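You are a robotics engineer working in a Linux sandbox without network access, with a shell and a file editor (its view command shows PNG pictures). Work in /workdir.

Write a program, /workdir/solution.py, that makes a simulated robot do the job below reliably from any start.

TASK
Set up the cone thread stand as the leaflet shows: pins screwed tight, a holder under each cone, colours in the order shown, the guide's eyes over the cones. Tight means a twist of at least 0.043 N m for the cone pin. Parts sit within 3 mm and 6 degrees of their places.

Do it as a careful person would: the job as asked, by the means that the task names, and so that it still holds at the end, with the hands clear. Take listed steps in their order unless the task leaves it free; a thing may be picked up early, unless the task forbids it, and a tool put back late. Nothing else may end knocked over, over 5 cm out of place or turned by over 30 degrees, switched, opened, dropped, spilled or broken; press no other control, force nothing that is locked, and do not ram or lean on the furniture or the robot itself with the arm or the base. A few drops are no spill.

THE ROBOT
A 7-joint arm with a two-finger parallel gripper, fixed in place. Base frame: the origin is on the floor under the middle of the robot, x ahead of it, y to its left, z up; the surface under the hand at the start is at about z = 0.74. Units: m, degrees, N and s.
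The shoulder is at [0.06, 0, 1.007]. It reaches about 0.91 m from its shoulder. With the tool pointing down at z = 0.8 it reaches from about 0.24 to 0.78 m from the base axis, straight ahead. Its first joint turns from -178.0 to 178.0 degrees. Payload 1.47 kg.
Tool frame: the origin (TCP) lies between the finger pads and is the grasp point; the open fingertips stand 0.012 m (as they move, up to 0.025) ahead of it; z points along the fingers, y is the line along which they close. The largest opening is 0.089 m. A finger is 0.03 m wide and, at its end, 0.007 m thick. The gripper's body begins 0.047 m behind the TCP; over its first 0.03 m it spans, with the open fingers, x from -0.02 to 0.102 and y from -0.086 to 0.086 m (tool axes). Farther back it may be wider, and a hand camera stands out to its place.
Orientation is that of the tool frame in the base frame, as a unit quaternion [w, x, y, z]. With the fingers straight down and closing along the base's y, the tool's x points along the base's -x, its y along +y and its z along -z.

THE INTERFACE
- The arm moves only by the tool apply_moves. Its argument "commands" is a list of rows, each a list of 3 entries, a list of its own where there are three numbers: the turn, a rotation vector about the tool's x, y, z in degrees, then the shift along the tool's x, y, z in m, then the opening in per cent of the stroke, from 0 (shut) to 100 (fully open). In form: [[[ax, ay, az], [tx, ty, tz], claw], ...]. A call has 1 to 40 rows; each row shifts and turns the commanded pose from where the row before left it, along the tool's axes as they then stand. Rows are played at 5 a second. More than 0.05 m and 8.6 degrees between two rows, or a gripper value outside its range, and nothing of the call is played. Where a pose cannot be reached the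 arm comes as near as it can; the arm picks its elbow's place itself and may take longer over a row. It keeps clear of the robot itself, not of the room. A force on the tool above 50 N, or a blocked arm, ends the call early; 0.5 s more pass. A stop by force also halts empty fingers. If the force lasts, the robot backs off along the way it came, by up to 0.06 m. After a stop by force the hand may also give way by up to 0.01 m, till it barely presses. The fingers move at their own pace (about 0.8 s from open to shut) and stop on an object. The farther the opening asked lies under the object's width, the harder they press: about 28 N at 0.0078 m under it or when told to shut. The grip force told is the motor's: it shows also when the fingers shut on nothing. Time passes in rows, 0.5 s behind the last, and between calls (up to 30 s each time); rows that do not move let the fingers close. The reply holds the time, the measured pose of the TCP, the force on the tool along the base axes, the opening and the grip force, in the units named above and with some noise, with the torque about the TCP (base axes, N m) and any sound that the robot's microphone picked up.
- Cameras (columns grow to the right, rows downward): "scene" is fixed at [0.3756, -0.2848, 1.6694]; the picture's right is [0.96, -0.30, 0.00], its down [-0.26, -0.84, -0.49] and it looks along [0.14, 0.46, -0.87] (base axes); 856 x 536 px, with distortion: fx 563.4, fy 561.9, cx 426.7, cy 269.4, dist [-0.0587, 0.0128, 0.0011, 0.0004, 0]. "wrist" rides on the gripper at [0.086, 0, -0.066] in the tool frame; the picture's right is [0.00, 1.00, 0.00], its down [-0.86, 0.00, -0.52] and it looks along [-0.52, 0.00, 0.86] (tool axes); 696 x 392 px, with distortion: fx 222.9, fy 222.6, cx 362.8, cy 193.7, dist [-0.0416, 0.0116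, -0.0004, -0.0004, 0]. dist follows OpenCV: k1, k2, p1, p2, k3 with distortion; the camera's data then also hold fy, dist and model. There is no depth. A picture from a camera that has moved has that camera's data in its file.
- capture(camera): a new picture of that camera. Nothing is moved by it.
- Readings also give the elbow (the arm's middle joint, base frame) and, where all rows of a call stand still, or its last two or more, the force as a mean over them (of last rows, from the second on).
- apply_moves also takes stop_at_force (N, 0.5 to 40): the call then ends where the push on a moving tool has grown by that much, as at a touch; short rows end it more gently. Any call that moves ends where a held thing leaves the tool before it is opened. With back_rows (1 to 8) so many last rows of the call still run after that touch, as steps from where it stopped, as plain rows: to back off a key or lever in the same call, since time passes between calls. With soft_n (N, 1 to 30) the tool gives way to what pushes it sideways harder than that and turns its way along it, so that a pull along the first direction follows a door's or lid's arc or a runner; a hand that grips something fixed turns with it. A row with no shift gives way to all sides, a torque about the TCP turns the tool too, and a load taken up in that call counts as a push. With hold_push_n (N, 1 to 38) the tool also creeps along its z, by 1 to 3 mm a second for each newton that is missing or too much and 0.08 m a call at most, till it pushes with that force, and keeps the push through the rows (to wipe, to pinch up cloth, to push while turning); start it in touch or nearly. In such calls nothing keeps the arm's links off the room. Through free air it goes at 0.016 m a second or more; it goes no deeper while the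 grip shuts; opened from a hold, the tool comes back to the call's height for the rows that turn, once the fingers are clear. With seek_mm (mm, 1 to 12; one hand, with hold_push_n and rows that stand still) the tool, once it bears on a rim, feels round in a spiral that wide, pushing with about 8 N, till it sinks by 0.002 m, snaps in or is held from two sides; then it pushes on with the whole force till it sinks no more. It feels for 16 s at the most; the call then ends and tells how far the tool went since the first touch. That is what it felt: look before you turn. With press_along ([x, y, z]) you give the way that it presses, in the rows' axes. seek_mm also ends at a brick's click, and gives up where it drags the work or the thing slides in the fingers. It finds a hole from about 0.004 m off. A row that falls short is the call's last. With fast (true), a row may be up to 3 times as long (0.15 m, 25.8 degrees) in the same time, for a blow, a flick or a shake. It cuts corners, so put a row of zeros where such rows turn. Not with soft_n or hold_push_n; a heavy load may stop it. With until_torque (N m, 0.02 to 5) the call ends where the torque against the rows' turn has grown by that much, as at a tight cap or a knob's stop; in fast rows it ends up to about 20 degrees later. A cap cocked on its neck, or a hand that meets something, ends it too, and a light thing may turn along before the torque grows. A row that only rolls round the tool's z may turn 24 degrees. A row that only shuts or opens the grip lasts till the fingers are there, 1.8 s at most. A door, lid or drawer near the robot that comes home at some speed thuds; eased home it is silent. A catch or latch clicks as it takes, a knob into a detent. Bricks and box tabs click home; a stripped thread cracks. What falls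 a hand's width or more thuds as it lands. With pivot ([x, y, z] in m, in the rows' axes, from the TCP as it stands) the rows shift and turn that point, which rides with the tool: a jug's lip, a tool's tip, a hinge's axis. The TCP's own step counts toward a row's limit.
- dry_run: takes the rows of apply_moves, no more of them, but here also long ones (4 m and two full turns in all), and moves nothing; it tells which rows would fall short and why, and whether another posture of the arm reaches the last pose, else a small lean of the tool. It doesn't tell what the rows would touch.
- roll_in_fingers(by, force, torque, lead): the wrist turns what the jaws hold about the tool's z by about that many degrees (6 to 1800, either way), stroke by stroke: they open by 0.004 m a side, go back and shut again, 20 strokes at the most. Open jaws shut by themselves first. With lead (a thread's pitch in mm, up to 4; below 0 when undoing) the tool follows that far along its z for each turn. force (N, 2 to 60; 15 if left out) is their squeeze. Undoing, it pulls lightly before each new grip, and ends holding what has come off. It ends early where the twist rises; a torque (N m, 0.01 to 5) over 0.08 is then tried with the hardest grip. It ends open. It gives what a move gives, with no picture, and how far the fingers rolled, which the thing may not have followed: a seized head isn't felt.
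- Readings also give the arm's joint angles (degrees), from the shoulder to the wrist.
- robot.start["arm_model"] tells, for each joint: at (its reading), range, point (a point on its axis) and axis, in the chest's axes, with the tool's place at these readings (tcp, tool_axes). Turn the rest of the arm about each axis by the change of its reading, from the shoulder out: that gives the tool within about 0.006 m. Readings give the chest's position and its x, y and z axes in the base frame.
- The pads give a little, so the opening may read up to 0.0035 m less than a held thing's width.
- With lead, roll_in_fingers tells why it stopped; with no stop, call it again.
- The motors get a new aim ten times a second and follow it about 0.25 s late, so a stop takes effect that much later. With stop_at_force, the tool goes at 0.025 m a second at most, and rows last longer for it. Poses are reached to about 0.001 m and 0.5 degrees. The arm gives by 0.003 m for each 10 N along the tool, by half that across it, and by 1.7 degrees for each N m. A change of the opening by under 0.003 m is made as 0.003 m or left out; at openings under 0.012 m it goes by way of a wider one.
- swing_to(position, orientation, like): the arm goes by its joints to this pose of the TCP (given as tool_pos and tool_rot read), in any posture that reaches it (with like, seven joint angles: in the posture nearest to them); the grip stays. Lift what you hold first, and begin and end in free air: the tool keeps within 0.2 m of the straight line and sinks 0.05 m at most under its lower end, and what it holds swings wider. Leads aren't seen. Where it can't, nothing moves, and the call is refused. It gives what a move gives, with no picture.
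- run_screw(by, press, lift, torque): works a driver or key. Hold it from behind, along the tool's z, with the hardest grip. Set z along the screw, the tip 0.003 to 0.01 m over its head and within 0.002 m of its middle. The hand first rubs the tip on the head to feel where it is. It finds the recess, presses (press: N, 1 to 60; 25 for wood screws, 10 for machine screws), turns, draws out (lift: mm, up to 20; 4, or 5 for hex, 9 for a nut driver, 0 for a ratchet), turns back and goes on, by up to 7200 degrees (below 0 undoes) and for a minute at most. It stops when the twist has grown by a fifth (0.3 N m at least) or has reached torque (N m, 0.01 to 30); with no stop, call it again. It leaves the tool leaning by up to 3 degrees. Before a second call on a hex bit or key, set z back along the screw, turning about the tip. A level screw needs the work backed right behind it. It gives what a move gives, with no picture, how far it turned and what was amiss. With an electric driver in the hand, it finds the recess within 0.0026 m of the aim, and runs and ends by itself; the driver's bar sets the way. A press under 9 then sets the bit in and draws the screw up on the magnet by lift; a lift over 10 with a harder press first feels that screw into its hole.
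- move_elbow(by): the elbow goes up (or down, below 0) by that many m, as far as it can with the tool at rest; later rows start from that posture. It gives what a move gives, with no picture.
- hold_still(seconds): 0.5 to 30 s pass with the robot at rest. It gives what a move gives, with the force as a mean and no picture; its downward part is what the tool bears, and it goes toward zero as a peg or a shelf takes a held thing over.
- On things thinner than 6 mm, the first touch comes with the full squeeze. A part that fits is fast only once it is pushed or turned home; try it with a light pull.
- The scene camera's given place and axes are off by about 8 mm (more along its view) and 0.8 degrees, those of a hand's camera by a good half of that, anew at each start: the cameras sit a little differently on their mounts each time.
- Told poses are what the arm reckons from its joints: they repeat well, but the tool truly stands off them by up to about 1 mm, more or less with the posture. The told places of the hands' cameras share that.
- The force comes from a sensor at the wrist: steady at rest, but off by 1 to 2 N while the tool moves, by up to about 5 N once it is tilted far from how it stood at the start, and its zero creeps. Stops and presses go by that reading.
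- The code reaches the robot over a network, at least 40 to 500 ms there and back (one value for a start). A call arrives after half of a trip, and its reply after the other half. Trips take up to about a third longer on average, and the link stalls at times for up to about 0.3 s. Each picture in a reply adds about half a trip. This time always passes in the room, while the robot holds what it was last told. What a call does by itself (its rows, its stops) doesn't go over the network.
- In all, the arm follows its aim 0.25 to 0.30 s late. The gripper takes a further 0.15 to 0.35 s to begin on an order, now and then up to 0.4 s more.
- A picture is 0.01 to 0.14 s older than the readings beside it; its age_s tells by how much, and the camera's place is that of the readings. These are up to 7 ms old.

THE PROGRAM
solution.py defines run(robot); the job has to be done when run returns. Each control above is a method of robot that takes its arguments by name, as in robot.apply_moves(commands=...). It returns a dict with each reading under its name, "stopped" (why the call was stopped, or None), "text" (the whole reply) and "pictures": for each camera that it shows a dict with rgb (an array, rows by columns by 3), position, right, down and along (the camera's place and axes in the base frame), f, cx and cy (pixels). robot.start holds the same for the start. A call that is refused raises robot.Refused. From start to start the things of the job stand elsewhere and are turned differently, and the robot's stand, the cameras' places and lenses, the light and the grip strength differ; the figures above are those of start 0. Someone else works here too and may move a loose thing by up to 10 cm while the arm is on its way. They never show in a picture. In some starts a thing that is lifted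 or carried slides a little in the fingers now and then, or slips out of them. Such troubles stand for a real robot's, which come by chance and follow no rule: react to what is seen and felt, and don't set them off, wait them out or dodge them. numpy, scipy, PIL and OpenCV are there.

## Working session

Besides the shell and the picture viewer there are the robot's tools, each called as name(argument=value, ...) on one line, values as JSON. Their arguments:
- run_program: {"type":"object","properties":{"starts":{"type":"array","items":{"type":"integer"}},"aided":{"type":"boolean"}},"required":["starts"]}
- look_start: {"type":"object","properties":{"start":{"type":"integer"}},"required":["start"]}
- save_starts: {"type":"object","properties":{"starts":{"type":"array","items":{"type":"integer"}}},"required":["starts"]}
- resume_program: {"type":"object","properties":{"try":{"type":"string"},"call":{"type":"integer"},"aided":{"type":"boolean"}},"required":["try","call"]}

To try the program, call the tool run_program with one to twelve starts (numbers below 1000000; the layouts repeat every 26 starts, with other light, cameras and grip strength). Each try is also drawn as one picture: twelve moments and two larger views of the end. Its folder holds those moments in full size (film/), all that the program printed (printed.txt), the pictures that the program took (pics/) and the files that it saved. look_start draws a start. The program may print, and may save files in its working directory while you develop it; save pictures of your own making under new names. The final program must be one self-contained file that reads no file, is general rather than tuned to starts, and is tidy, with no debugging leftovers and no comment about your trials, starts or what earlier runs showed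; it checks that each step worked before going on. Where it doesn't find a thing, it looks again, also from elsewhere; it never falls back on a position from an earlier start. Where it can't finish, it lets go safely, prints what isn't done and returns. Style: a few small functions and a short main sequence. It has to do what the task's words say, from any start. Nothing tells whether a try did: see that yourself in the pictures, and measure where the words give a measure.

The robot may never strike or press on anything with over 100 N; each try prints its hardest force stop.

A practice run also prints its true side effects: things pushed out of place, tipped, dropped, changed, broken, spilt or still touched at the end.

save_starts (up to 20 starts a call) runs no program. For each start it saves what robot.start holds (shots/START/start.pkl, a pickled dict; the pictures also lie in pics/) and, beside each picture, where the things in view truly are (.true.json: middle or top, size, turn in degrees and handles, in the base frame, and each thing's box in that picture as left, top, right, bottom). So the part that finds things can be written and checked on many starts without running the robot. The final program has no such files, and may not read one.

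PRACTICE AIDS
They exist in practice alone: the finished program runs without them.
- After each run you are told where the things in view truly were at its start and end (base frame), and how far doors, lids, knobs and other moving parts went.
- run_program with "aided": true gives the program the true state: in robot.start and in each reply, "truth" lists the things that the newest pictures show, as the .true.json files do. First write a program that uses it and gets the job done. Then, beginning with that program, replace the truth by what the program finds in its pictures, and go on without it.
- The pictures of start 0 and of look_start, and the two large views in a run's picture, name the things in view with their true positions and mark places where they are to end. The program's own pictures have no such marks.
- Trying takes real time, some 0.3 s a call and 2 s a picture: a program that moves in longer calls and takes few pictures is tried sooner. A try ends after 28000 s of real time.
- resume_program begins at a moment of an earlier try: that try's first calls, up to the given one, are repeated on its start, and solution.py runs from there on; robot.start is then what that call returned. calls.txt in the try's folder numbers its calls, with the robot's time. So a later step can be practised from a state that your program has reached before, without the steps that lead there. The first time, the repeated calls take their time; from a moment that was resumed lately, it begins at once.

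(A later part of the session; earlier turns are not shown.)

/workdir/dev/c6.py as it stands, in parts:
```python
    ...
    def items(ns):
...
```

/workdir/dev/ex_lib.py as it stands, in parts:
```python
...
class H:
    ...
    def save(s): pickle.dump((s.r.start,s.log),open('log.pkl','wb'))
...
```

run_program(starts=[3024,3025,3026,3027,3028,3029,3030,3031,3032,3033,3034,3035])

```text
start 3024: the program ran to its end; ended at 889 s after 443 calls; force stops 0; side effects: none; picture: runs/052_start3024/film.png
truly, at the start (base frame, m): cone stand base middle [0.562, 0.254, 0.764], turned -147.0 degrees; cone holder middle [0.559, 0.056, 0.757], turned 145.0 degrees; thread cone middle [0.695, -0.015, 0.79], turned -105.0 degrees; cone holder middle [0.459, 0.047, 0.757], turned 118.0 degrees; thread cone middle [0.389, 0.472, 0.79], turned 132.0 degrees; cone holder middle [0.356, 0.162, 0.757], turned 92.0 degrees; thread cone middle [0.675, 0.078, 0.79], turned -102.0 degrees; square mast middle [0.6, 0.475, 0.834], turned -90.0 degrees; thread guide middle [0.649, 0.622, 0.753], turned -165.0 degrees; cone pin middle [0.46, 0.475, 0.784], turned -90.0 degrees; cone pin middle [0.505, 0.475, 0.784], turned -90.0 degrees; cone pin middle [0.55, 0.475, 0.784], turned -90.0 degrees; plain roller middle [0.51, -0.11, 0.758], turned -90.0 degrees; leader roller middle [0.518, -0.166, 0.758], turned -90.0 degrees; leader roller middle [0.518, -0.222, 0.758], turned -90.0 degrees; plain roller middle [0.51, -0.278, 0.758], turned -90.0 degrees
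truly, at the end (base frame, m): cone stand base middle [0.562, 0.255, 0.764], turned -147.0 degrees; cone holder middle [0.484, 0.228, 0.775], turned 116.0 degrees; thread cone middle [0.621, 0.314, 0.812], turned -27.0 degrees; cone holder middle [0.619, 0.314, 0.775], turned 149.0 degrees; thread cone middle [0.553, 0.271, 0.812], turned 105.0 degrees; cone holder middle [0.552, 0.271, 0.775], turned 65.0 degrees; thread cone middle [0.485, 0.229, 0.812], turned -84.0 degrees; square mast middle [0.584, 0.22, 0.848], turned -57.0 degrees; thread guide middle [0.569, 0.242, 0.93], turned -147.0 degrees; cone pin middle [0.551, 0.271, 0.79], turned -87.0 degrees; cone pin middle [0.484, 0.228, 0.79], turned -65.0 degrees; cone stand leaflet middle [0.879, 0.325, 0.873], turned -89.0 degrees; plain roller middle [0.51, -0.11, 0.758], turned -90.0 degrees
truly, parts that move: pink mailer right inner wall turns from 90 (shut) to 0 (open) degrees: 0 at the start, 0 to 0 on the way, 0 at the end

start 3025: the program ran to its end; ended at 1486 s after 707 calls; force stops 0; side effects: none; picture: runs/052_start3025/film.png
truly, at the start (base frame, m): cone stand base middle [0.596, 0.384, 0.764], turned 179.0 degrees; cone holder middle [0.402, 0.219, 0.757], turned 165.0 degrees; thread cone middle [0.509, 0.218, 0.79], turned 32.0 degrees; cone holder middle [0.649, 0.044, 0.757], turned 72.0 degrees; thread cone middle [0.367, 0.324, 0.79], turned 36.0 degrees; cone holder middle [0.617, 0.259, 0.757], turned 76.0 degrees; thread cone middle [0.437, 0.113, 0.79], turned -67.0 degrees; square mast middle [0.6, 0.475, 0.834], turned -90.0 degrees; thread guide middle [0.513, 0.645, 0.753], turned 107.0 degrees; cone pin middle [0.46, 0.475, 0.784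], turned -90.0 degrees; cone pin middle [0.505, 0.475, 0.784], turned -90.0 degrees; cone pin middle [0.55, 0.475, 0.784], turned -90.0 degrees
truly, at the end (base frame, m): cone stand base middle [0.597, 0.384, 0.764], turned 180.0 degrees; cone holder middle [0.517, 0.404, 0.775], turned 121.0 degrees; thread cone middle [0.677, 0.404, 0.812], turned 30.0 degrees; cone holder middle [0.677, 0.403, 0.775], turned 120.0 degrees; thread cone middle [0.598, 0.405, 0.812], turned -10.0 degrees; cone holder middle [0.597, 0.403, 0.775], turned 120.0 degrees; thread cone middle [0.518, 0.405, 0.812], turned -82.0 degrees; square mast middle [0.596, 0.343, 0.848], turned -90.0 degrees; thread guide middle [0.596, 0.37, 0.93], turned 180.0 degrees; cone pin middle [0.677, 0.402, 0.79], turned -29.0 degrees; cone pin middle [0.517, 0.404, 0.79], turned -136.0 degrees; cone stand leaflet middle [0.874, 0.29, 0.873], turned -90.0 degrees
truly, parts that move: pink mailer right inner wall turns from 90 (shut) to 0 (open) degrees: 0 at the start, 0 to 0 on the way, 0 at the end
Trying again, as the base isn't where it was.

start 3026: the program ran to its end; ended at 1058 s after 511 calls; force stops 0; side effects: none; picture: runs/052_start3026/film.png
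truly, at the start (base frame, m): cone stand base middle [0.521, 0.313, 0.764], turned -97.0 degrees; cone holder middle [0.667, 0.064, 0.757], turned -153.0 degrees; thread cone middle [0.675, 0.384, 0.79], turned 78.0 degrees; cone holder middle [0.662, 0.285, 0.757], turned -83.0 degrees; thread cone middle [0.434, 0.119, 0.79], turned -102.0 degrees; cone holder middle [0.493, 0.03, 0.757], turned -6.0 degrees; thread cone middle [0.394, 0.313, 0.79], turned -84.0 degrees; square mast middle [0.6, 0.475, 0.834], turned -90.0 degrees; thread guide middle [0.544, 0.62, 0.753], turned -16.0 degrees; cone pin middle [0.46, 0.475, 0.784], turned -90.0 degrees; cone pin middle [0.505, 0.475, 0.784], turned -90.0 degrees; cone pin middle [0.55, 0.475, 0.784], turned -90.0 degrees
truly, at the end (base frame, m): cone stand base middle [0.521, 0.313, 0.764], turned -97.0 degrees; cone holder middle [0.512, 0.395, 0.775], turned -71.0 degrees; thread cone middle [0.512, 0.396, 0.812], turned 100.0 degrees; cone holder middle [0.493, 0.236, 0.775], turned -29.0 degrees; thread cone middle [0.503, 0.316, 0.812], turned -49.0 degrees; cone holder middle [0.502, 0.316, 0.775], turned 30.0 degrees; thread cone middle [0.493, 0.237, 0.812], turned -91.0 degrees; square mast middle [0.562, 0.308, 0.848], turned -97.0 degrees; thread guide middle [0.536, 0.311, 0.931], turned -97.0 degrees; cone stand leaflet middle [0.879, 0.273, 0.873], turned -91.0 degrees
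truly, parts that move: pink mailer right inner wall turns from 90 (shut) to 0 (open) degrees: 0 at the start, 0 to 0 on the way, 0 at the end

start 3027: the program ran to its end; ended at 1002 s after 498 calls; force stops 0; side effects: none; picture: runs/052_start3027/film.png
truly, at the start (base frame, m): cone stand base middle [0.345, 0.371, 0.764], turned -49.0 degrees; cone holder middle [0.659, 0.232, 0.757], turned -23.0 degrees; thread cone middle [0.612, 0.371, 0.79], turned -67.0 degrees; cone holder middle [0.531, 0.096, 0.757], turned 84.0 degrees; thread cone middle [0.402, 0.156, 0.79], turned 53.0 degrees; cone holder middle [0.583, 0.274, 0.757], turned 22.0 degrees; thread cone middle [0.45, 0.529, 0.79], turned -132.0 degrees; square mast middle [0.301, 0.548, 0.834], turned -45.0 degrees; thread guide middle [0.17, 0.612, 0.753], turned -168.0 degrees; cone pin middle [0.202, 0.449, 0.784], turned -45.0 degrees; cone pin middle [0.233, 0.481, 0.784], turned -45.0 degrees; cone pin middle [0.265, 0.513, 0.784], turned -45.0 degrees; plain roller middle [0.651, 0.07, 0.758], turned -45.0 degrees
truly, at the end (base frame, m): cone stand base middle [0.345, 0.371, 0.764], turned -49.0 degrees; cone holder middle [0.383, 0.299, 0.775], turned -28.0 degrees; thread cone middle [0.277, 0.419, 0.812], turned 15.0 degrees; cone holder middle [0.277, 0.419, 0.775], turned 132.0 degrees; thread cone middle [0.331, 0.358, 0.812], turned 124.0 degrees; cone holder middle [0.331, 0.358, 0.775], turned 71.0 degrees; thread cone middle [0.383, 0.3, 0.812], turned -92.0 degrees; square mast middle [0.375, 0.398, 0.848], turned -49.0 degrees; thread guide middle [0.355, 0.381, 0.931], turned -49.0 degrees; cone pin middle [0.278, 0.419, 0.79], turned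 11.0 degrees; cone stand leaflet middle [0.64, 0.594, 0.873], turned -46.0 degrees
truly, parts that move: pink mailer right inner wall turns from 90 (shut) to 0 (open) degrees: 0 at the start, 0 to 0 on the way, 0 at the end
Trying again, as the holder slipped out.

start 3028: the program ran to its end; ended at 1004 s after 482 calls; force stops 0; side effects: none; picture: runs/052_start3028/film.png
truly, at the start (base frame, m): cone stand base middle [0.486, 0.235, 0.764], turned 166.0 degrees; cone holder middle [0.526, -0.038, 0.757], turned -148.0 degrees; thread cone middle [0.703, 0.391, 0.79], turned 30.0 degrees; cone holder middle [0.695, 0.15, 0.757], turned -146.0 degrees; thread cone middle [0.417, 0.084, 0.79], turned 93.0 degrees; cone holder middle [0.674, 0.04, 0.757], turned 118.0 degrees; thread cone middle [0.565, 0.08, 0.79], turned -29.0 degrees; square mast middle [0.6, 0.475, 0.834], turned -90.0 degrees; thread guide middle [0.525, 0.609, 0.753], turned 73.0 degrees; cone pin middle [0.46, 0.475, 0.784], turned -90.0 degrees; cone pin middle [0.505, 0.475, 0.784], turned -90.0 degrees; cone pin middle [0.55, 0.475, 0.784], turned -90.0 degrees; plain roller middle [0.51, -0.11, 0.758], turned -90.0 degrees; leader roller middle [0.518, -0.166, 0.758], turned -90.0 degrees; leader roller middle [0.518, -0.222, 0.758], turned -90.0 degrees; plain roller middle [0.51, -0.278, 0.758], turned -90.0 degrees
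truly, at the end (base frame, m): cone stand base middle [0.486, 0.234, 0.764], turned 166.0 degrees; cone holder middle [0.569, 0.234, 0.775], turned -148.0 degrees; thread cone middle [0.569, 0.235, 0.812], turned 15.0 degrees; cone holder middle [0.491, 0.253, 0.775], turned -172.0 degrees; thread cone middle [0.492, 0.253, 0.812], turned 79.0 degrees; cone holder middle [0.414, 0.272, 0.775], turned 119.0 degrees; thread cone middle [0.415, 0.273, 0.812], turned -44.0 degrees; square mast middle [0.477, 0.194, 0.848], turned -104.0 degrees; thread guide middle [0.483, 0.22, 0.931], turned 166.0 degrees; cone pin middle [0.413, 0.272, 0.79], turned -139.0 degrees; plain roller middle [0.51, -0.11, 0.758], turned -90.0 degrees
truly, parts that move: pink mailer right inner wall turns from 90 (shut) to 0 (open) degrees: 0 at the start, 0 to 0 on the way, 0 at the end
Trying again, as the holder isn't where it was.

start 3029: the program ran to its end; ended at 1119 s after 558 calls; force stops 0; side effects: none; picture: runs/052_start3029/film.png
truly, at the start (base frame, m): cone stand base middle [0.521, 0.359, 0.764], turned -82.0 degrees; cone holder middle [0.348, 0.211, 0.757], turned -7.0 degrees; thread cone middle [0.735, 0.178, 0.79], turned 6.0 degrees; cone holder middle [0.389, 0.331, 0.757], turned 63.0 degrees; thread cone middle [0.485, 0.01, 0.79], turned 159.0 degrees; cone holder middle [0.719, 0.075, 0.757], turned -156.0 degrees; thread cone middle [0.694, 0.275, 0.79], turned 50.0 degrees; square mast middle [0.6, 0.525, 0.834], turned -90.0 degrees; thread guide middle [0.482, 0.664, 0.753], turned -108.0 degrees; cone pin middle [0.46, 0.525, 0.784], turned -90.0 degrees; cone pin middle [0.505, 0.525, 0.784], turned -90.0 degrees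; cone pin middle [0.55, 0.525, 0.784], turned -90.0 degrees
truly, at the end (base frame, m): cone stand base middle [0.521, 0.359, 0.764], turned -82.0 degrees; cone holder middle [0.502, 0.356, 0.775], turned 2.0 degrees; thread cone middle [0.491, 0.437, 0.812], turned 31.0 degrees; cone holder middle [0.491, 0.436, 0.775], turned 57.0 degrees; thread cone middle [0.503, 0.358, 0.812], turned -116.0 degrees; cone holder middle [0.513, 0.277, 0.775], turned -115.0 degrees; thread cone middle [0.513, 0.278, 0.812], turned 83.0 degrees; square mast middle [0.562, 0.364, 0.848], turned -82.0 degrees; thread guide middle [0.535, 0.361, 0.931], turned -82.0 degrees; cone pin middle [0.491, 0.435, 0.79], turned -35.0 degrees; cone pin middle [0.502, 0.356, 0.79], turned -53.0 degrees; cone stand leaflet middle [0.871, 0.447, 0.873], turned -89.0 degrees
truly, parts that move: pink mailer right inner wall turns from 90 (shut) to 0 (open) degrees: 0 at the start, 0 to 0 on the way, 0 at the end
Trying again, as the cream cone slipped out.
Trying again, as the cream cone slipped out.

start 3030: the program ran to its end; ended at 919 s after 447 calls; force stops 0; side effects: none; picture: runs/052_start3030/film.png
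truly, at the start (base frame, m): cone stand base middle [0.579, 0.304, 0.764], turned 162.0 degrees; cone holder middle [0.396, -0.272, 0.757], turned 120.0 degrees; thread cone middle [0.564, -0.106, 0.79], turned -61.0 degrees; cone holder middle [0.638, -0.333, 0.757], turned 4.0 degrees; thread cone middle [0.431, -0.09, 0.79], turned 37.0 degrees; cone holder middle [0.64, -0.013, 0.757], turned -145.0 degrees; thread cone middle [0.476, 0.033, 0.79], turned -44.0 degrees; square mast middle [0.6, 0.175, 0.834], turned -90.0 degrees; thread guide middle [0.364, 0.079, 0.753], turned -91.0 degrees; cone pin middle [0.46, 0.175, 0.784], turned -90.0 degrees; cone pin middle [0.505, 0.175, 0.784], turned -90.0 degrees; cone pin middle [0.55, 0.175, 0.784], turned -90.0 degrees; plain roller middle [0.51, -0.41, 0.758], turned -90.0 degrees; leader roller middle [0.518, -0.466, 0.758], turned -90.0 degrees; cone stand leaflet middle [0.818, -0.047, 0.873], turned -95.0 degrees
truly, at the end (base frame, m): cone stand base middle [0.579, 0.304, 0.764], turned 162.0 degrees; cone holder middle [0.585, 0.323, 0.775], turned -151.0 degrees; thread cone middle [0.66, 0.298, 0.812], turned -18.0 degrees; cone holder middle [0.661, 0.298, 0.775], turned 62.0 degrees; thread cone middle [0.585, 0.323, 0.812], turned 48.0 degrees; cone holder middle [0.509, 0.347, 0.775], turned -102.0 degrees; thread cone middle [0.509, 0.347, 0.812], turned -32.0 degrees; square mast middle [0.566, 0.265, 0.848], turned -18.0 degrees; thread guide middle [0.574, 0.29, 0.931], turned 162.0 degrees; cone pin middle [0.661, 0.298, 0.79], turned -77.0 degrees; address label middle [0.623, 0.48, 0.815], turned -90.0 degrees; label feeder middle [0.661, 0.48, 0.777], turned -90.0 degrees; binding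 pack middle [0.42, 0.485, 0.748], turned -6.0 degrees
truly, parts that move: pink mailer right inner wall turns from 90 (shut) to 0 (open) degrees: 0 at the start, 0 to 0 on the way, 0 at the end; pink mailer right wall top turns from 90 (shut) to 0 (open) degrees: 0 at the start, 0 to 0 on the way, 0 at the end; pink mailer right front ear turns from 90 (shut) to 0 (open) degrees: -0 at the start, -0 to -0 on the way, -0 at the end

start 3031: the program ran to its end; ended at 1001 s after 489 calls; force stops 0; side effects: none; picture: runs/052_start3031/film.png
truly, at the start (base frame, m): cone stand base middle [0.369, 0.571, 0.764], turned -36.0 degrees; cone holder middle [0.43, 0.259, 0.757], turned 94.0 degrees; thread cone middle [0.559, 0.474, 0.79], turned 104.0 degrees; cone holder middle [0.548, 0.274, 0.757], turned 121.0 degrees; thread cone middle [0.467, 0.377, 0.79], turned -152.0 degrees; cone holder middle [0.65, 0.403, 0.757], turned 31.0 degrees; thread cone middle [0.374, 0.351, 0.79], turned -130.0 degrees; square mast middle [0.23, 0.689, 0.834], turned -45.0 degrees; thread guide middle [0.158, 0.784, 0.753], turned 151.0 degrees; cone pin middle [0.131, 0.59, 0.784], turned -45.0 degrees; cone pin middle [0.163, 0.622, 0.784], turned -45.0 degrees; cone pin middle [0.194, 0.654, 0.784], turned -45.0 degrees
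truly, at the end (base frame, m): cone stand base middle [0.369, 0.571, 0.764], turned -36.0 degrees; cone holder middle [0.357, 0.556, 0.775], turned -168.0 degrees; thread cone middle [0.293, 0.605, 0.812], turned 127.0 degrees; cone holder middle [0.293, 0.604, 0.775], turned 128.0 degrees; thread cone middle [0.357, 0.556, 0.812], turned -83.0 degrees; cone holder middle [0.422, 0.509, 0.775], turned 131.0 degrees; thread cone middle [0.422, 0.51, 0.812], turned -61.0 degrees; square mast middle [0.393, 0.604, 0.848], turned -36.0 degrees; thread guide middle [0.377, 0.583, 0.931], turned -36.0 degrees; cone stand leaflet middle [0.563, 0.723, 0.873], turned -41.0 degrees
truly, parts that move: pink mailer right inner wall turns from 90 (shut) to 0 (open) degrees: 0 at the start, 0 to 0 on the way, 0 at the end; pink mailer right back ear turns from 90 (shut) to 0 (open) degrees: 0 at the start, 0 to 0 on the way, 0 at the end

start 3032: the program ran to its end; ended at 985 s after 454 calls; force stops 0; side effects: none; picture: runs/052_start3032/film.png
truly, at the start (base frame, m): cone stand base middle [0.57, 0.219, 0.764], turned 101.0 degrees; cone holder middle [0.389, 0.346, 0.757], turned -1.0 degrees; thread cone middle [0.473, -0.004, 0.79], turned 139.0 degrees; cone holder middle [0.399, 0.222, 0.757], turned -159.0 degrees; thread cone middle [0.375, 0.054, 0.79], turned 158.0 degrees; cone holder middle [0.622, 0.032, 0.757], turned 144.0 degrees; thread cone middle [0.712, 0.195, 0.79], turned 47.0 degrees; square mast middle [0.6, 0.475, 0.834], turned -90.0 degrees; thread guide middle [0.451, 0.603, 0.753], turned 120.0 degrees; cone pin middle [0.46, 0.475, 0.784], turned -90.0 degrees; cone pin middle [0.505, 0.475, 0.784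], turned -90.0 degrees; cone pin middle [0.55, 0.475, 0.784], turned -90.0 degrees; plain roller middle [0.51, -0.11, 0.758], turned -90.0 degrees; leader roller middle [0.518, -0.166, 0.758], turned -90.0 degrees; leader roller middle [0.518, -0.222, 0.758], turned -90.0 degrees; turned leg middle [0.365, -0.35, 0.791], turned -90.0 degrees
truly, at the end (base frame, m): cone stand base middle [0.571, 0.219, 0.764], turned 101.0 degrees; cone holder middle [0.606, 0.145, 0.775], turned -64.0 degrees; thread cone middle [0.605, 0.145, 0.812], turned 149.0 degrees; cone holder middle [0.59, 0.223, 0.775], turned -145.0 degrees; thread cone middle [0.59, 0.224, 0.812], turned -146.0 degrees; cone holder middle [0.573, 0.301, 0.775], turned 170.0 degrees; thread cone middle [0.574, 0.302, 0.812], turned 104.0 degrees; square mast middle [0.531, 0.211, 0.848], turned -79.0 degrees; thread guide middle [0.557, 0.216, 0.93], turned 101.0 degrees; cone pin middle [0.605, 0.144, 0.79], turned -94.0 degrees; cone pin middle [0.589, 0.223, 0.79], turned -109.0 degrees; cone pin middle [0.574, 0.301, 0.79], turned -128.0 degrees; cone stand leaflet middle [0.88, 0.336, 0.873], turned -90.0 degrees; plain roller middle [0.51, -0.11, 0.758], turned -90.0 degrees

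start 3033: the program ran to its end; ended at 902 s after 461 calls; force stops 0; side effects: none; picture: runs/052_start3033/film.png
truly, at the start (base frame, m): cone stand base middle [0.613, 0.207, 0.764], turned 39.0 degrees; cone holder middle [0.412, 0.107, 0.757], turned -162.0 degrees; thread cone middle [0.483, -0.032, 0.79], turned 37.0 degrees; cone holder middle [0.721, 0.03, 0.757], turned -57.0 degrees; thread cone middle [0.36, -0.078, 0.79], turned -156.0 degrees; cone holder middle [0.619, -0.12, 0.757], turned 48.0 degrees; thread cone middle [0.622, 0.003, 0.79], turned 25.0 degrees; square mast middle [0.6, 0.375, 0.834], turned -90.0 degrees; thread guide middle [0.71, 0.509, 0.753], turned 81.0 degrees; cone pin middle [0.46, 0.375, 0.784], turned -90.0 degrees; cone pin middle [0.505, 0.375, 0.784], turned -90.0 degrees; cone pin middle [0.55, 0.375, 0.784], turned -90.0 degrees; plain roller middle [0.51, -0.21, 0.758], turned -90.0 degrees; leader roller middle [0.518, -0.266, 0.758], turned -90.0 degrees; leader roller middle [0.518, -0.322, 0.758], turned -90.0 degrees; plain roller middle [0.51, -0.378, 0.758], turned -90.0 degrees
truly, at the end (base frame, m): cone stand base middle [0.614, 0.207, 0.764], turned 39.0 degrees; cone holder middle [0.564, 0.142, 0.775], turned -169.0 degrees; thread cone middle [0.565, 0.143, 0.812], turned 62.0 degrees; cone holder middle [0.688, 0.244, 0.775], turned -91.0 degrees; thread cone middle [0.627, 0.194, 0.812], turned -116.0 degrees; cone holder middle [0.626, 0.193, 0.775], turned -18.0 degrees; thread cone middle [0.687, 0.244, 0.812], turned 49.0 degrees; square mast middle [0.588, 0.239, 0.848], turned -51.0 degrees; thread guide middle [0.604, 0.218, 0.93], turned 39.0 degrees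; cone pin middle [0.564, 0.142, 0.79], turned -95.0 degrees; cone pin middle [0.687, 0.243, 0.79], turned -111.0 degrees; cone stand leaflet middle [0.873, 0.179, 0.873], turned -88.0 degrees
truly, parts that move: pink mailer right inner wall turns from 90 (shut) to 0 (open) degrees: 0 at the start, 0 to 0 on the way, 0 at the end

start 3034: the program ran to its end; ended at 1166 s after 509 calls; force stops 0; side effects: none; picture: runs/052_start3034/film.png
truly, at the start (base frame, m): cone stand base middle [0.573, 0.301, 0.764], turned -47.0 degrees; cone holder middle [0.38, 0.281, 0.757], turned 17.0 degrees; thread cone middle [0.618, 0.041, 0.79], turned 130.0 degrees; cone holder middle [0.385, 0.089, 0.757], turned 3.0 degrees; thread cone middle [0.369, 0.453, 0.79], turned 106.0 degrees; cone holder middle [0.726, -0.012, 0.757], turned 172.0 degrees; thread cone middle [0.492, 0.048, 0.79], turned -86.0 degrees; square mast middle [0.6, 0.525, 0.834], turned -90.0 degrees; thread guide middle [0.515, 0.677, 0.753], turned -152.0 degrees; cone pin middle [0.46, 0.525, 0.784], turned -90.0 degrees; cone pin middle [0.505, 0.525, 0.784], turned -90.0 degrees; cone pin middle [0.55, 0.525, 0.784], turned -90.0 degrees
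truly, at the end (base frame, m): cone stand base middle [0.573, 0.301, 0.764], turned -46.0 degrees; cone holder middle [0.505, 0.346, 0.775], turned -23.0 degrees; thread cone middle [0.504, 0.346, 0.812], turned 174.0 degrees; cone holder middle [0.56, 0.288, 0.775], turned -16.0 degrees; thread cone middle [0.561, 0.289, 0.812], turned 29.0 degrees; thread cone middle [0.615, 0.231, 0.812], turned -102.0 degrees; square mast middle [0.603, 0.329, 0.848], turned -136.0 degrees; thread guide middle [0.583, 0.311, 0.93], turned -47.0 degrees; cone pin middle [0.504, 0.346, 0.79], turned -57.0 degrees; cone pin middle [0.559, 0.288, 0.79], turned -122.0 degrees; cone stand leaflet middle [0.827, 0.294, 0.873], turned -89.0 degrees
truly, parts that move: pink mailer right inner wall turns from 90 (shut) to 0 (open) degrees: 0 at the start, 0 to 0 on the way, 0 at the end

start 3035: the program ran to its end; ended at 1106 s after 482 calls; force stops 0; side effects: none; picture: runs/052_start3035/film.png
truly, at the start (base frame, m): cone stand base middle [0.634, 0.176, 0.764], turned -103.0 degrees; cone holder middle [0.527, -0.108, 0.757], turned 146.0 degrees; thread cone middle [0.478, 0.129, 0.79], turned 41.0 degrees; cone holder middle [0.398, 0.129, 0.757], turned 92.0 degrees; thread cone middle [0.765, 0.059, 0.79], turned -93.0 degrees; cone holder middle [0.488, 0.007, 0.757], turned 113.0 degrees; thread cone middle [0.651, -0.021, 0.79], turned -146.0 degrees; square mast middle [0.65, 0.375, 0.834], turned -90.0 degrees; thread guide middle [0.539, 0.507, 0.753], turned 167.0 degrees; cone pin middle [0.51, 0.375, 0.784], turned -90.0 degrees; cone pin middle [0.555, 0.375, 0.784], turned -90.0 degrees; cone pin middle [0.6, 0.375, 0.784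], turned -90.0 degrees
truly, at the end (base frame, m): cone stand base middle [0.634, 0.176, 0.764], turned -103.0 degrees; cone holder middle [0.633, 0.258, 0.775], turned 163.0 degrees; thread cone middle [0.635, 0.259, 0.812], turned 55.0 degrees; cone holder middle [0.598, 0.103, 0.775], turned -173.0 degrees; thread cone middle [0.616, 0.182, 0.812], turned -31.0 degrees; cone holder middle [0.616, 0.181, 0.775], turned 88.0 degrees; thread cone middle [0.599, 0.103, 0.812], turned -98.0 degrees; square mast middle [0.674, 0.167, 0.848], turned -103.0 degrees; thread guide middle [0.648, 0.173, 0.931], turned -103.0 degrees; cone pin middle [0.633, 0.258, 0.79], turned -72.0 degrees; cone pin middle [0.615, 0.18, 0.79], turned -17.0 degrees; cone stand leaflet middle [0.918, 0.278, 0.873], turned -91.0 degrees
truly, parts that move: pink mailer right inner wall turns from 90 (shut) to 0 (open) degrees: 0 at the start, 0 to 0 on the way, 0 at the end
Trying again, as the pin slipped out.
```

```bash
cd /workdir && cmp solution.py runs/052_start3034/solution.py && echo "solution.py is the tried one" && python3 - <<'EOF'
from PIL import Image, ImageDraw
import glob, numpy as np
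tiles=[]
for s in range(3024,3036):
    f=sorted(glob.glob(f'runs/052_start{s}/film/11_*'))[0]
    im=Image.open(f).convert('RGB')
    w,h=im.size
    t=im.crop((int(w*.05),0,int(w*.8),int(h*.85))).resize((480,340))
    ImageDraw.Draw(t).text((4,4),str(s),fill=(255,255,0))
    tiles.append(t)
W,H=tiles[0].size
M=Image.new('RGB',(W*3,H*4))
for i,t in enumerate(tiles): M.paste(t,((i%3)*W,(i//3)*H))
M.save('tmp/ends_scene2.png')
R={
3024:((562,255,-147),[(484,228),(619,314),(552,271)],[(621,314),(553,271),(485,229)],(584,220,-57),(569,242,-147)),
3025:((597,384,180),[(517,404),(677,403),(597,403)],[(677,404),(598,405),(518,405)],(596,343,-90),(596,370,180)),
3026:((521,313,-97),[(512,395),(493,236),(502,316)],[(512,396),(503,316),(493,237)],(562,308,-97),(536,311,-97)),
3027:((345,371,-49),[(383,299),(277,419),(331,358)],[(277,419),(331,358),(383,300)],(375,398,-49),(355,381,-49)),
3028:((486,234,166),[(569,234),(491,253),(414,272)],[(569,235),(492,253),(415,273)],(477,194,-104),(483,220,166)),
3029:((521,359,-82),[(502,356),(491,436),(513,277)],[(491,437),(503,358),(513,278)],(562,364,-82),(535,361,-82)),
3030:((579,304,162),[(585,323),(661,298),(509,347)],[(660,298),(585,323),(509,347)],(566,265,-18),(574,290,162)),
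3031:((369,571,-36),[(357,556),(293,604),(422,509)],[(293,605),(357,556),(422,510)],(393,604,-36),(377,583,-36)),
3032:((571,219,101),[(606,145),(590,223),(573,301)],[(605,145),(590,224),(574,302)],(531,211,-79),(557,216,101)),
3033:((614,207,39),[(564,142),(688,244),(626,193)],[(565,143),(627,194),(687,244)],(588,239,-51),(604,218,39)),
3034:((573,301,-46),[(505,346),(560,288)],[(504,346),(561,289),(615,231)],(603,329,-136),(583,311,-47)),
3035:((634,176,-103),[(633,258),(598,103),(616,181)],[(635,259),(616,182),(599,103)],(674,167,-103),(648,173,-103)),
}
for s,(b,h,c,m,g) in R.items():
    a=np.radians(b[2]); M=np.array([[np.cos(a),np.sin(a)],[-np.sin(a),np.cos(a)]])
    loc=lambda p:M@(np.array(p[:2])-b[:2])
    off=lambda p:round(float(min(np.linalg.norm(loc(p)-(x,-19)) for x in(-80,0,80))),1)
    print(s,'holders',[off(p) for p in h],'cones',[(int(round(loc(p)[0]/80)),off(p)) for p in c],'mast',loc(m).round(1),(m[2]-b[2]+45)%90-45,'guide',loc(g).round(1),g[2]-b[2])
EOF
cat runs/05[02]_*/printed.txt | sort | uniq -c; grep -l "slipped out" runs/05[02]_*/printed.txt | wc -l
```

```text
solution.py is the tried one
3024 holders [0.8, 0.6, 0.4] cones [(-1, 2.3), (0, 1.3), (1, 1.7)] mast [ 0.6 41.3] 0 guide [ 1.2 14.7] 0
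3025 holders [1.0, 0.0, 0.0] cones [(-1, 1.0), (0, 2.2), (1, 2.2)] mast [ 1. 41.] 0 guide [ 1. 14.] 0
3026 holders [0.3, 0.6, 0.7] cones [(-1, 1.3), (0, 1.1), (1, 1.2)] mast [-0.  41.3] 0 guide [ 0.2 15.1] 0
3027 holders [0.9, 1.2, 0.6] cones [(-1, 1.2), (0, 0.6), (1, 1.8)] mast [-0.7 40.4] 0 guide [-1.  14.1] 0
3028 holders [1.2, 0.7, 1.0] cones [(-1, 2.1), (0, 1.5), (1, 2.4)] mast [-0.9 41. ] 0 guide [-0.5 14.3] 0
3029 holders [0.4, 0.4, 0.3] cones [(-1, 1.4), (0, 1.8), (1, 0.9)] mast [ 0.8 41.3] 0 guide [-0.  14.1] 0
3030 holders [0.9, 0.7, 0.3] cones [(-1, 1.2), (0, 0.9), (1, 0.3)] mast [ 0.3 41.1] 0 guide [ 0.4 14.9] 0
3031 holders [0.9, 1.4, 0.7] cones [(-1, 2.4), (0, 0.9), (1, 1.5)] mast [ 0.  40.8] 0 guide [-0.6 14.4] 0
3032 holders [1.4, 0.5, 1.4] cones [(-1, 0.9), (0, 1.4), (1, 0.9)] mast [-0.2 40.8] 0 guide [-0.3 14.3] 0
3033 holders [0.2, 1.4, 0.8] cones [(-1, 1.6), (0, 2.1), (1, 1.8)] mast [-0.1 41.2] 0 guide [-0.8 14.8] 0
3034 holders [1.4, 0.7] cones [(-1, 0.7), (0, 2.1), (1, 0.8)] mast [ 0.7 41. ] 0 guide [-0.2 14.1] -1
3035 holders [0.5, 0.8, 0.9] cones [(-1, 1.7), (0, 1.8), (1, 1.7)] mast [-0.2 41. ] 0 guide [-0.2 14.3] 0
      1 Trying again, as the base isn't where it was.
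      3 Trying again, as the cream cone slipped out.
      2 Trying again, as the fingers missed the pin.
      1 Trying again, as the guide isn't where it was.
      1 Trying again, as the guide or its neighbour has been moved.
      1 Trying again, as the guide slipped out.
      2 Trying again, as the holder isn't where it was.
      1 Trying again, as the holder slipped out.
      1 Trying again, as the orange cone isn't where it was.
      1 Trying again, as the orange cone slipped out.
      3 Trying again, as the pin slipped out.
7
```

View /workdir/tmp/ends_scene2.png

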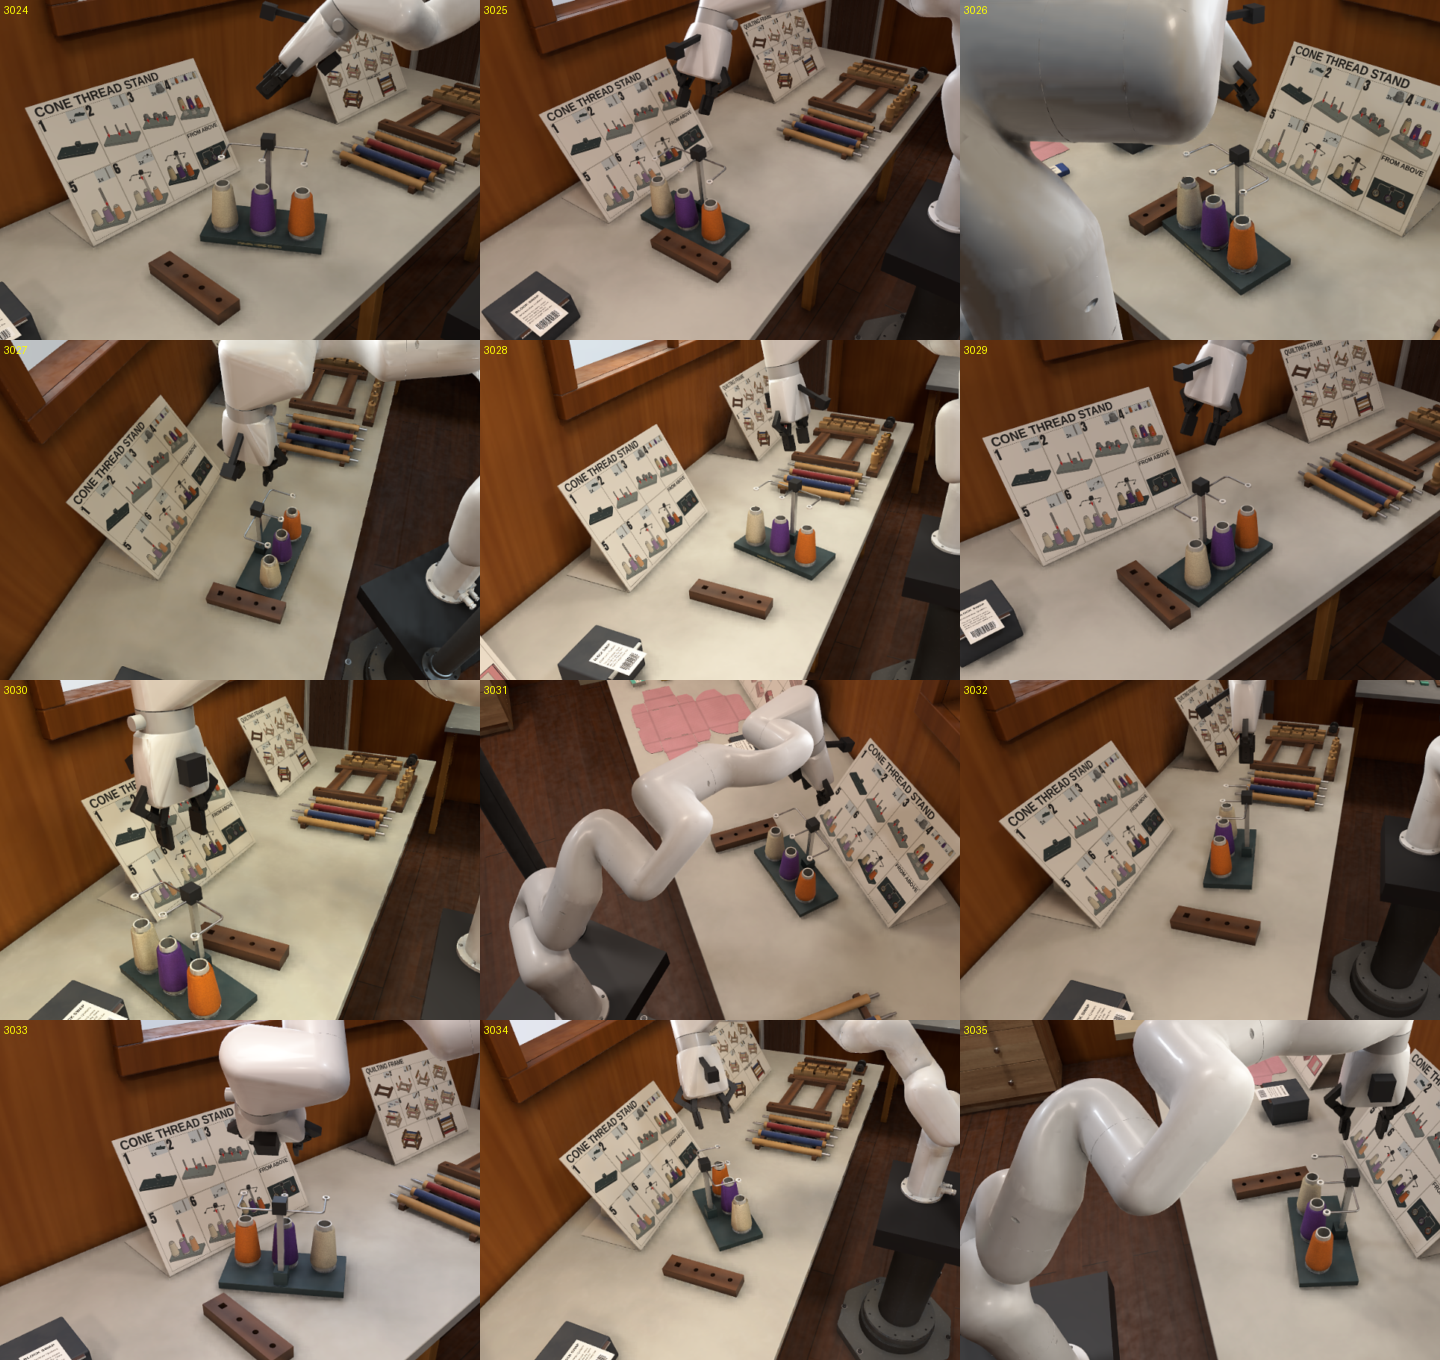

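View /workdir/runs/052_start3034/film.png

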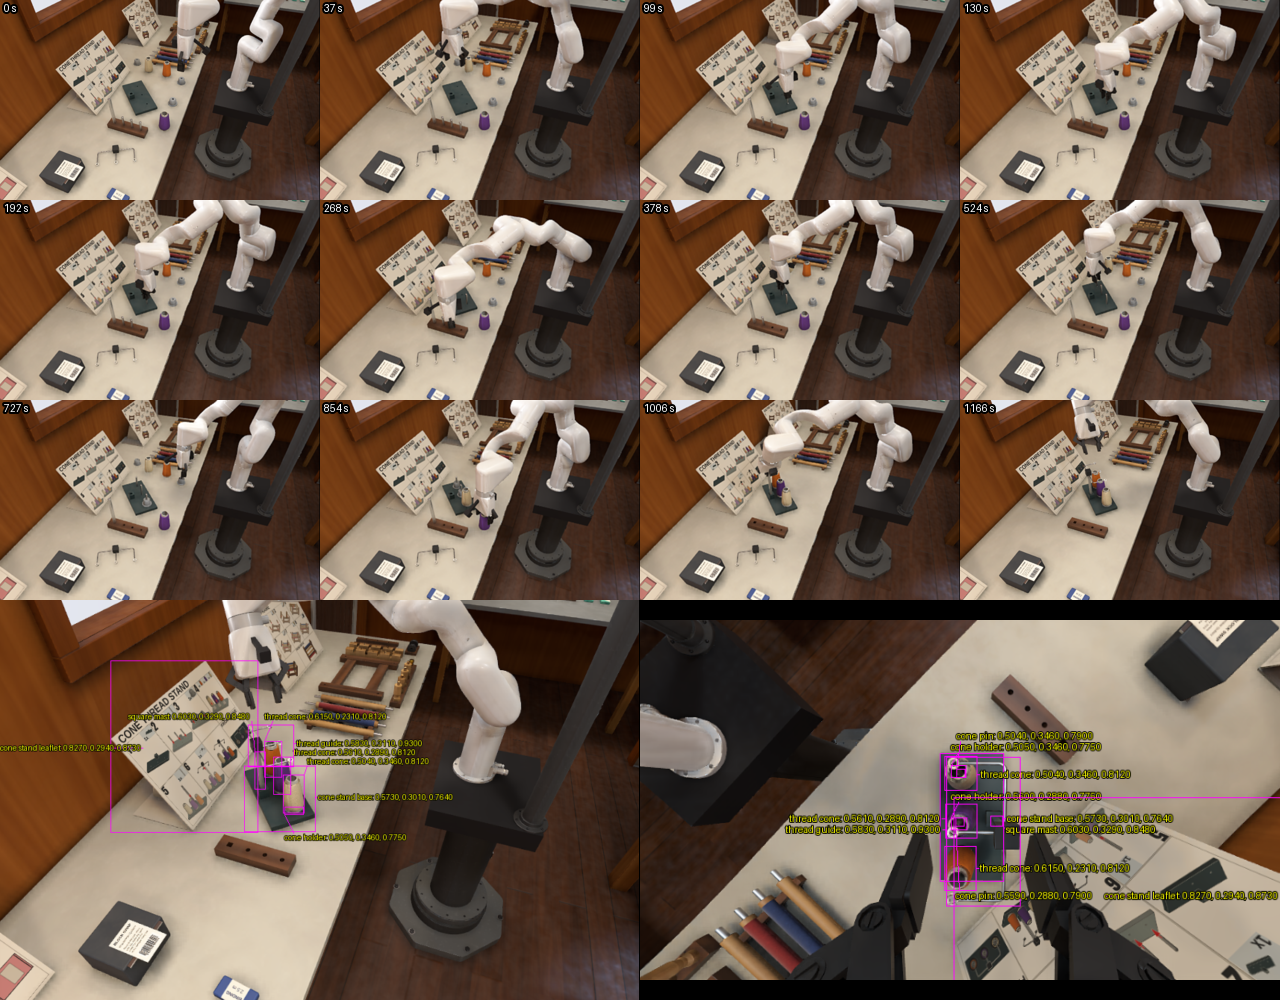

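```bash
cd /workdir && python3 - <<'EOF'
from PIL import Image
import glob
P=sorted(glob.glob('runs/052_start3034/pics/*wrist.png'))
print(len(P))
sel=P[-22:-10]
M=Image.new('RGB',(464*3,261*4))
for i,p in enumerate(sel): M.paste(Image.open(p).convert('RGB').resize((464,261)),((i%3)*464,(i//3)*261))
M.save('tmp/h3034.png')
EOF
grep -n -i "open(\|pickle\|truth\|trial\|debug\|earlier\|practice\|TODO\|start [0-9]" solution.py; grep -n "print(" solution.py; python3 -m pyflakes solution.py 2>&1 | head -5; wc -l solution.py; cmp solution.py runs/052_start3035/solution.py && echo same
```

```text
51
454:        def misfits(trial):
455:            place(trial * spread)
551:    """The parts without those that lie within apart (m) and turn (degrees) of an earlier one."""
1530:                print(f"Trying again, as {trouble}.")
1556:        print(f"Stopped, as {trouble}. Not fitted: {left}.")
python3.13: No module named pyflakes
1557 solution.py
same
```

View /workdir/tmp/h3034.png

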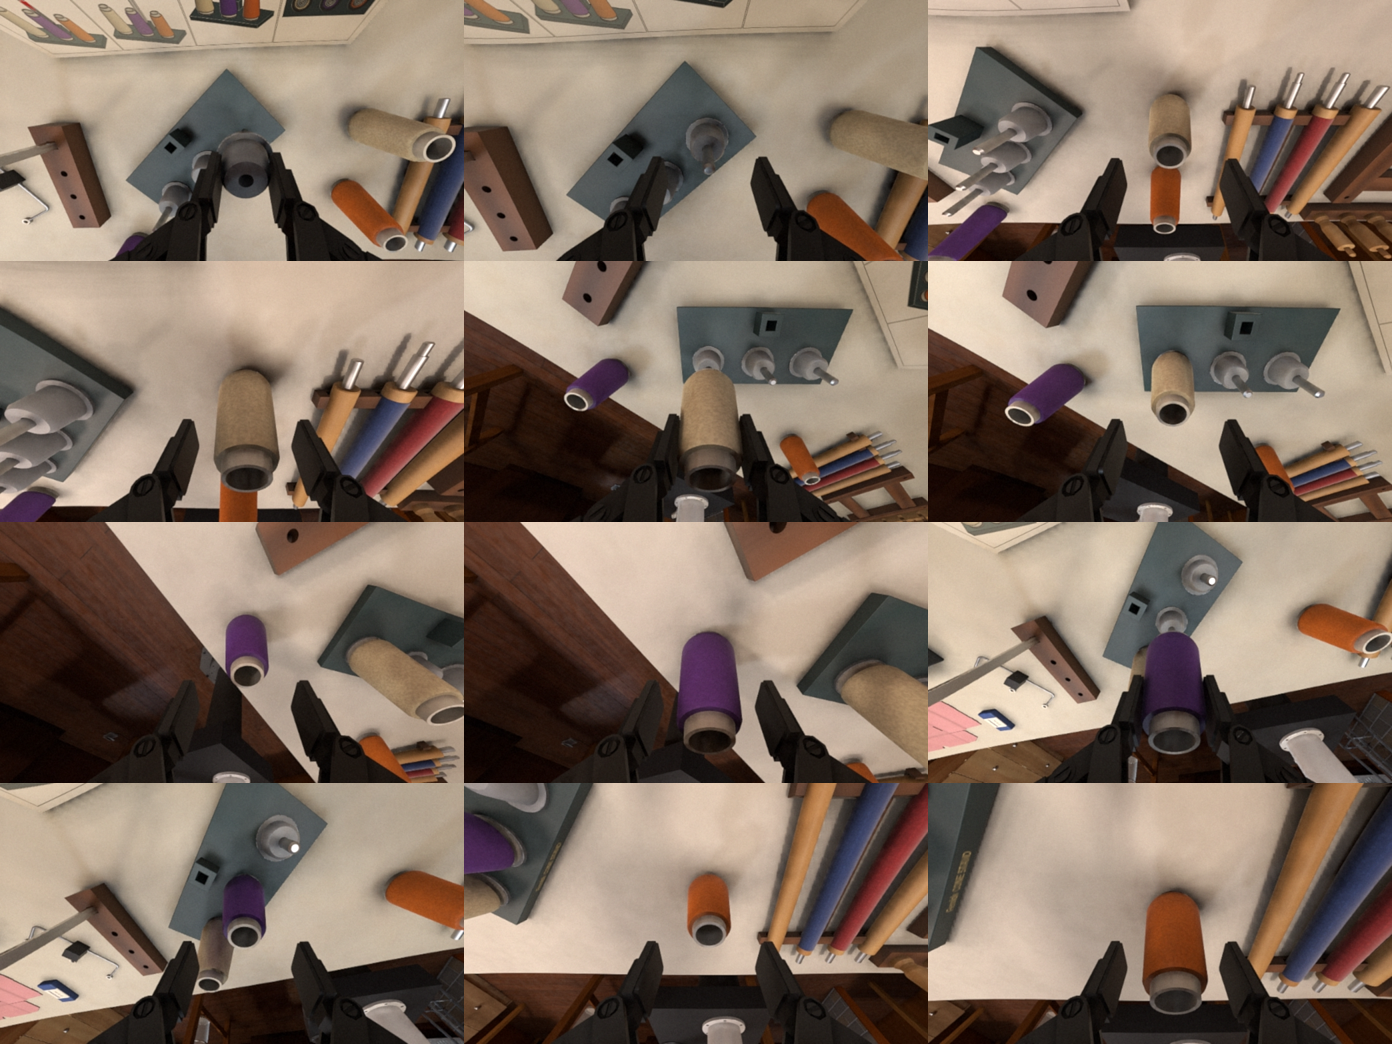

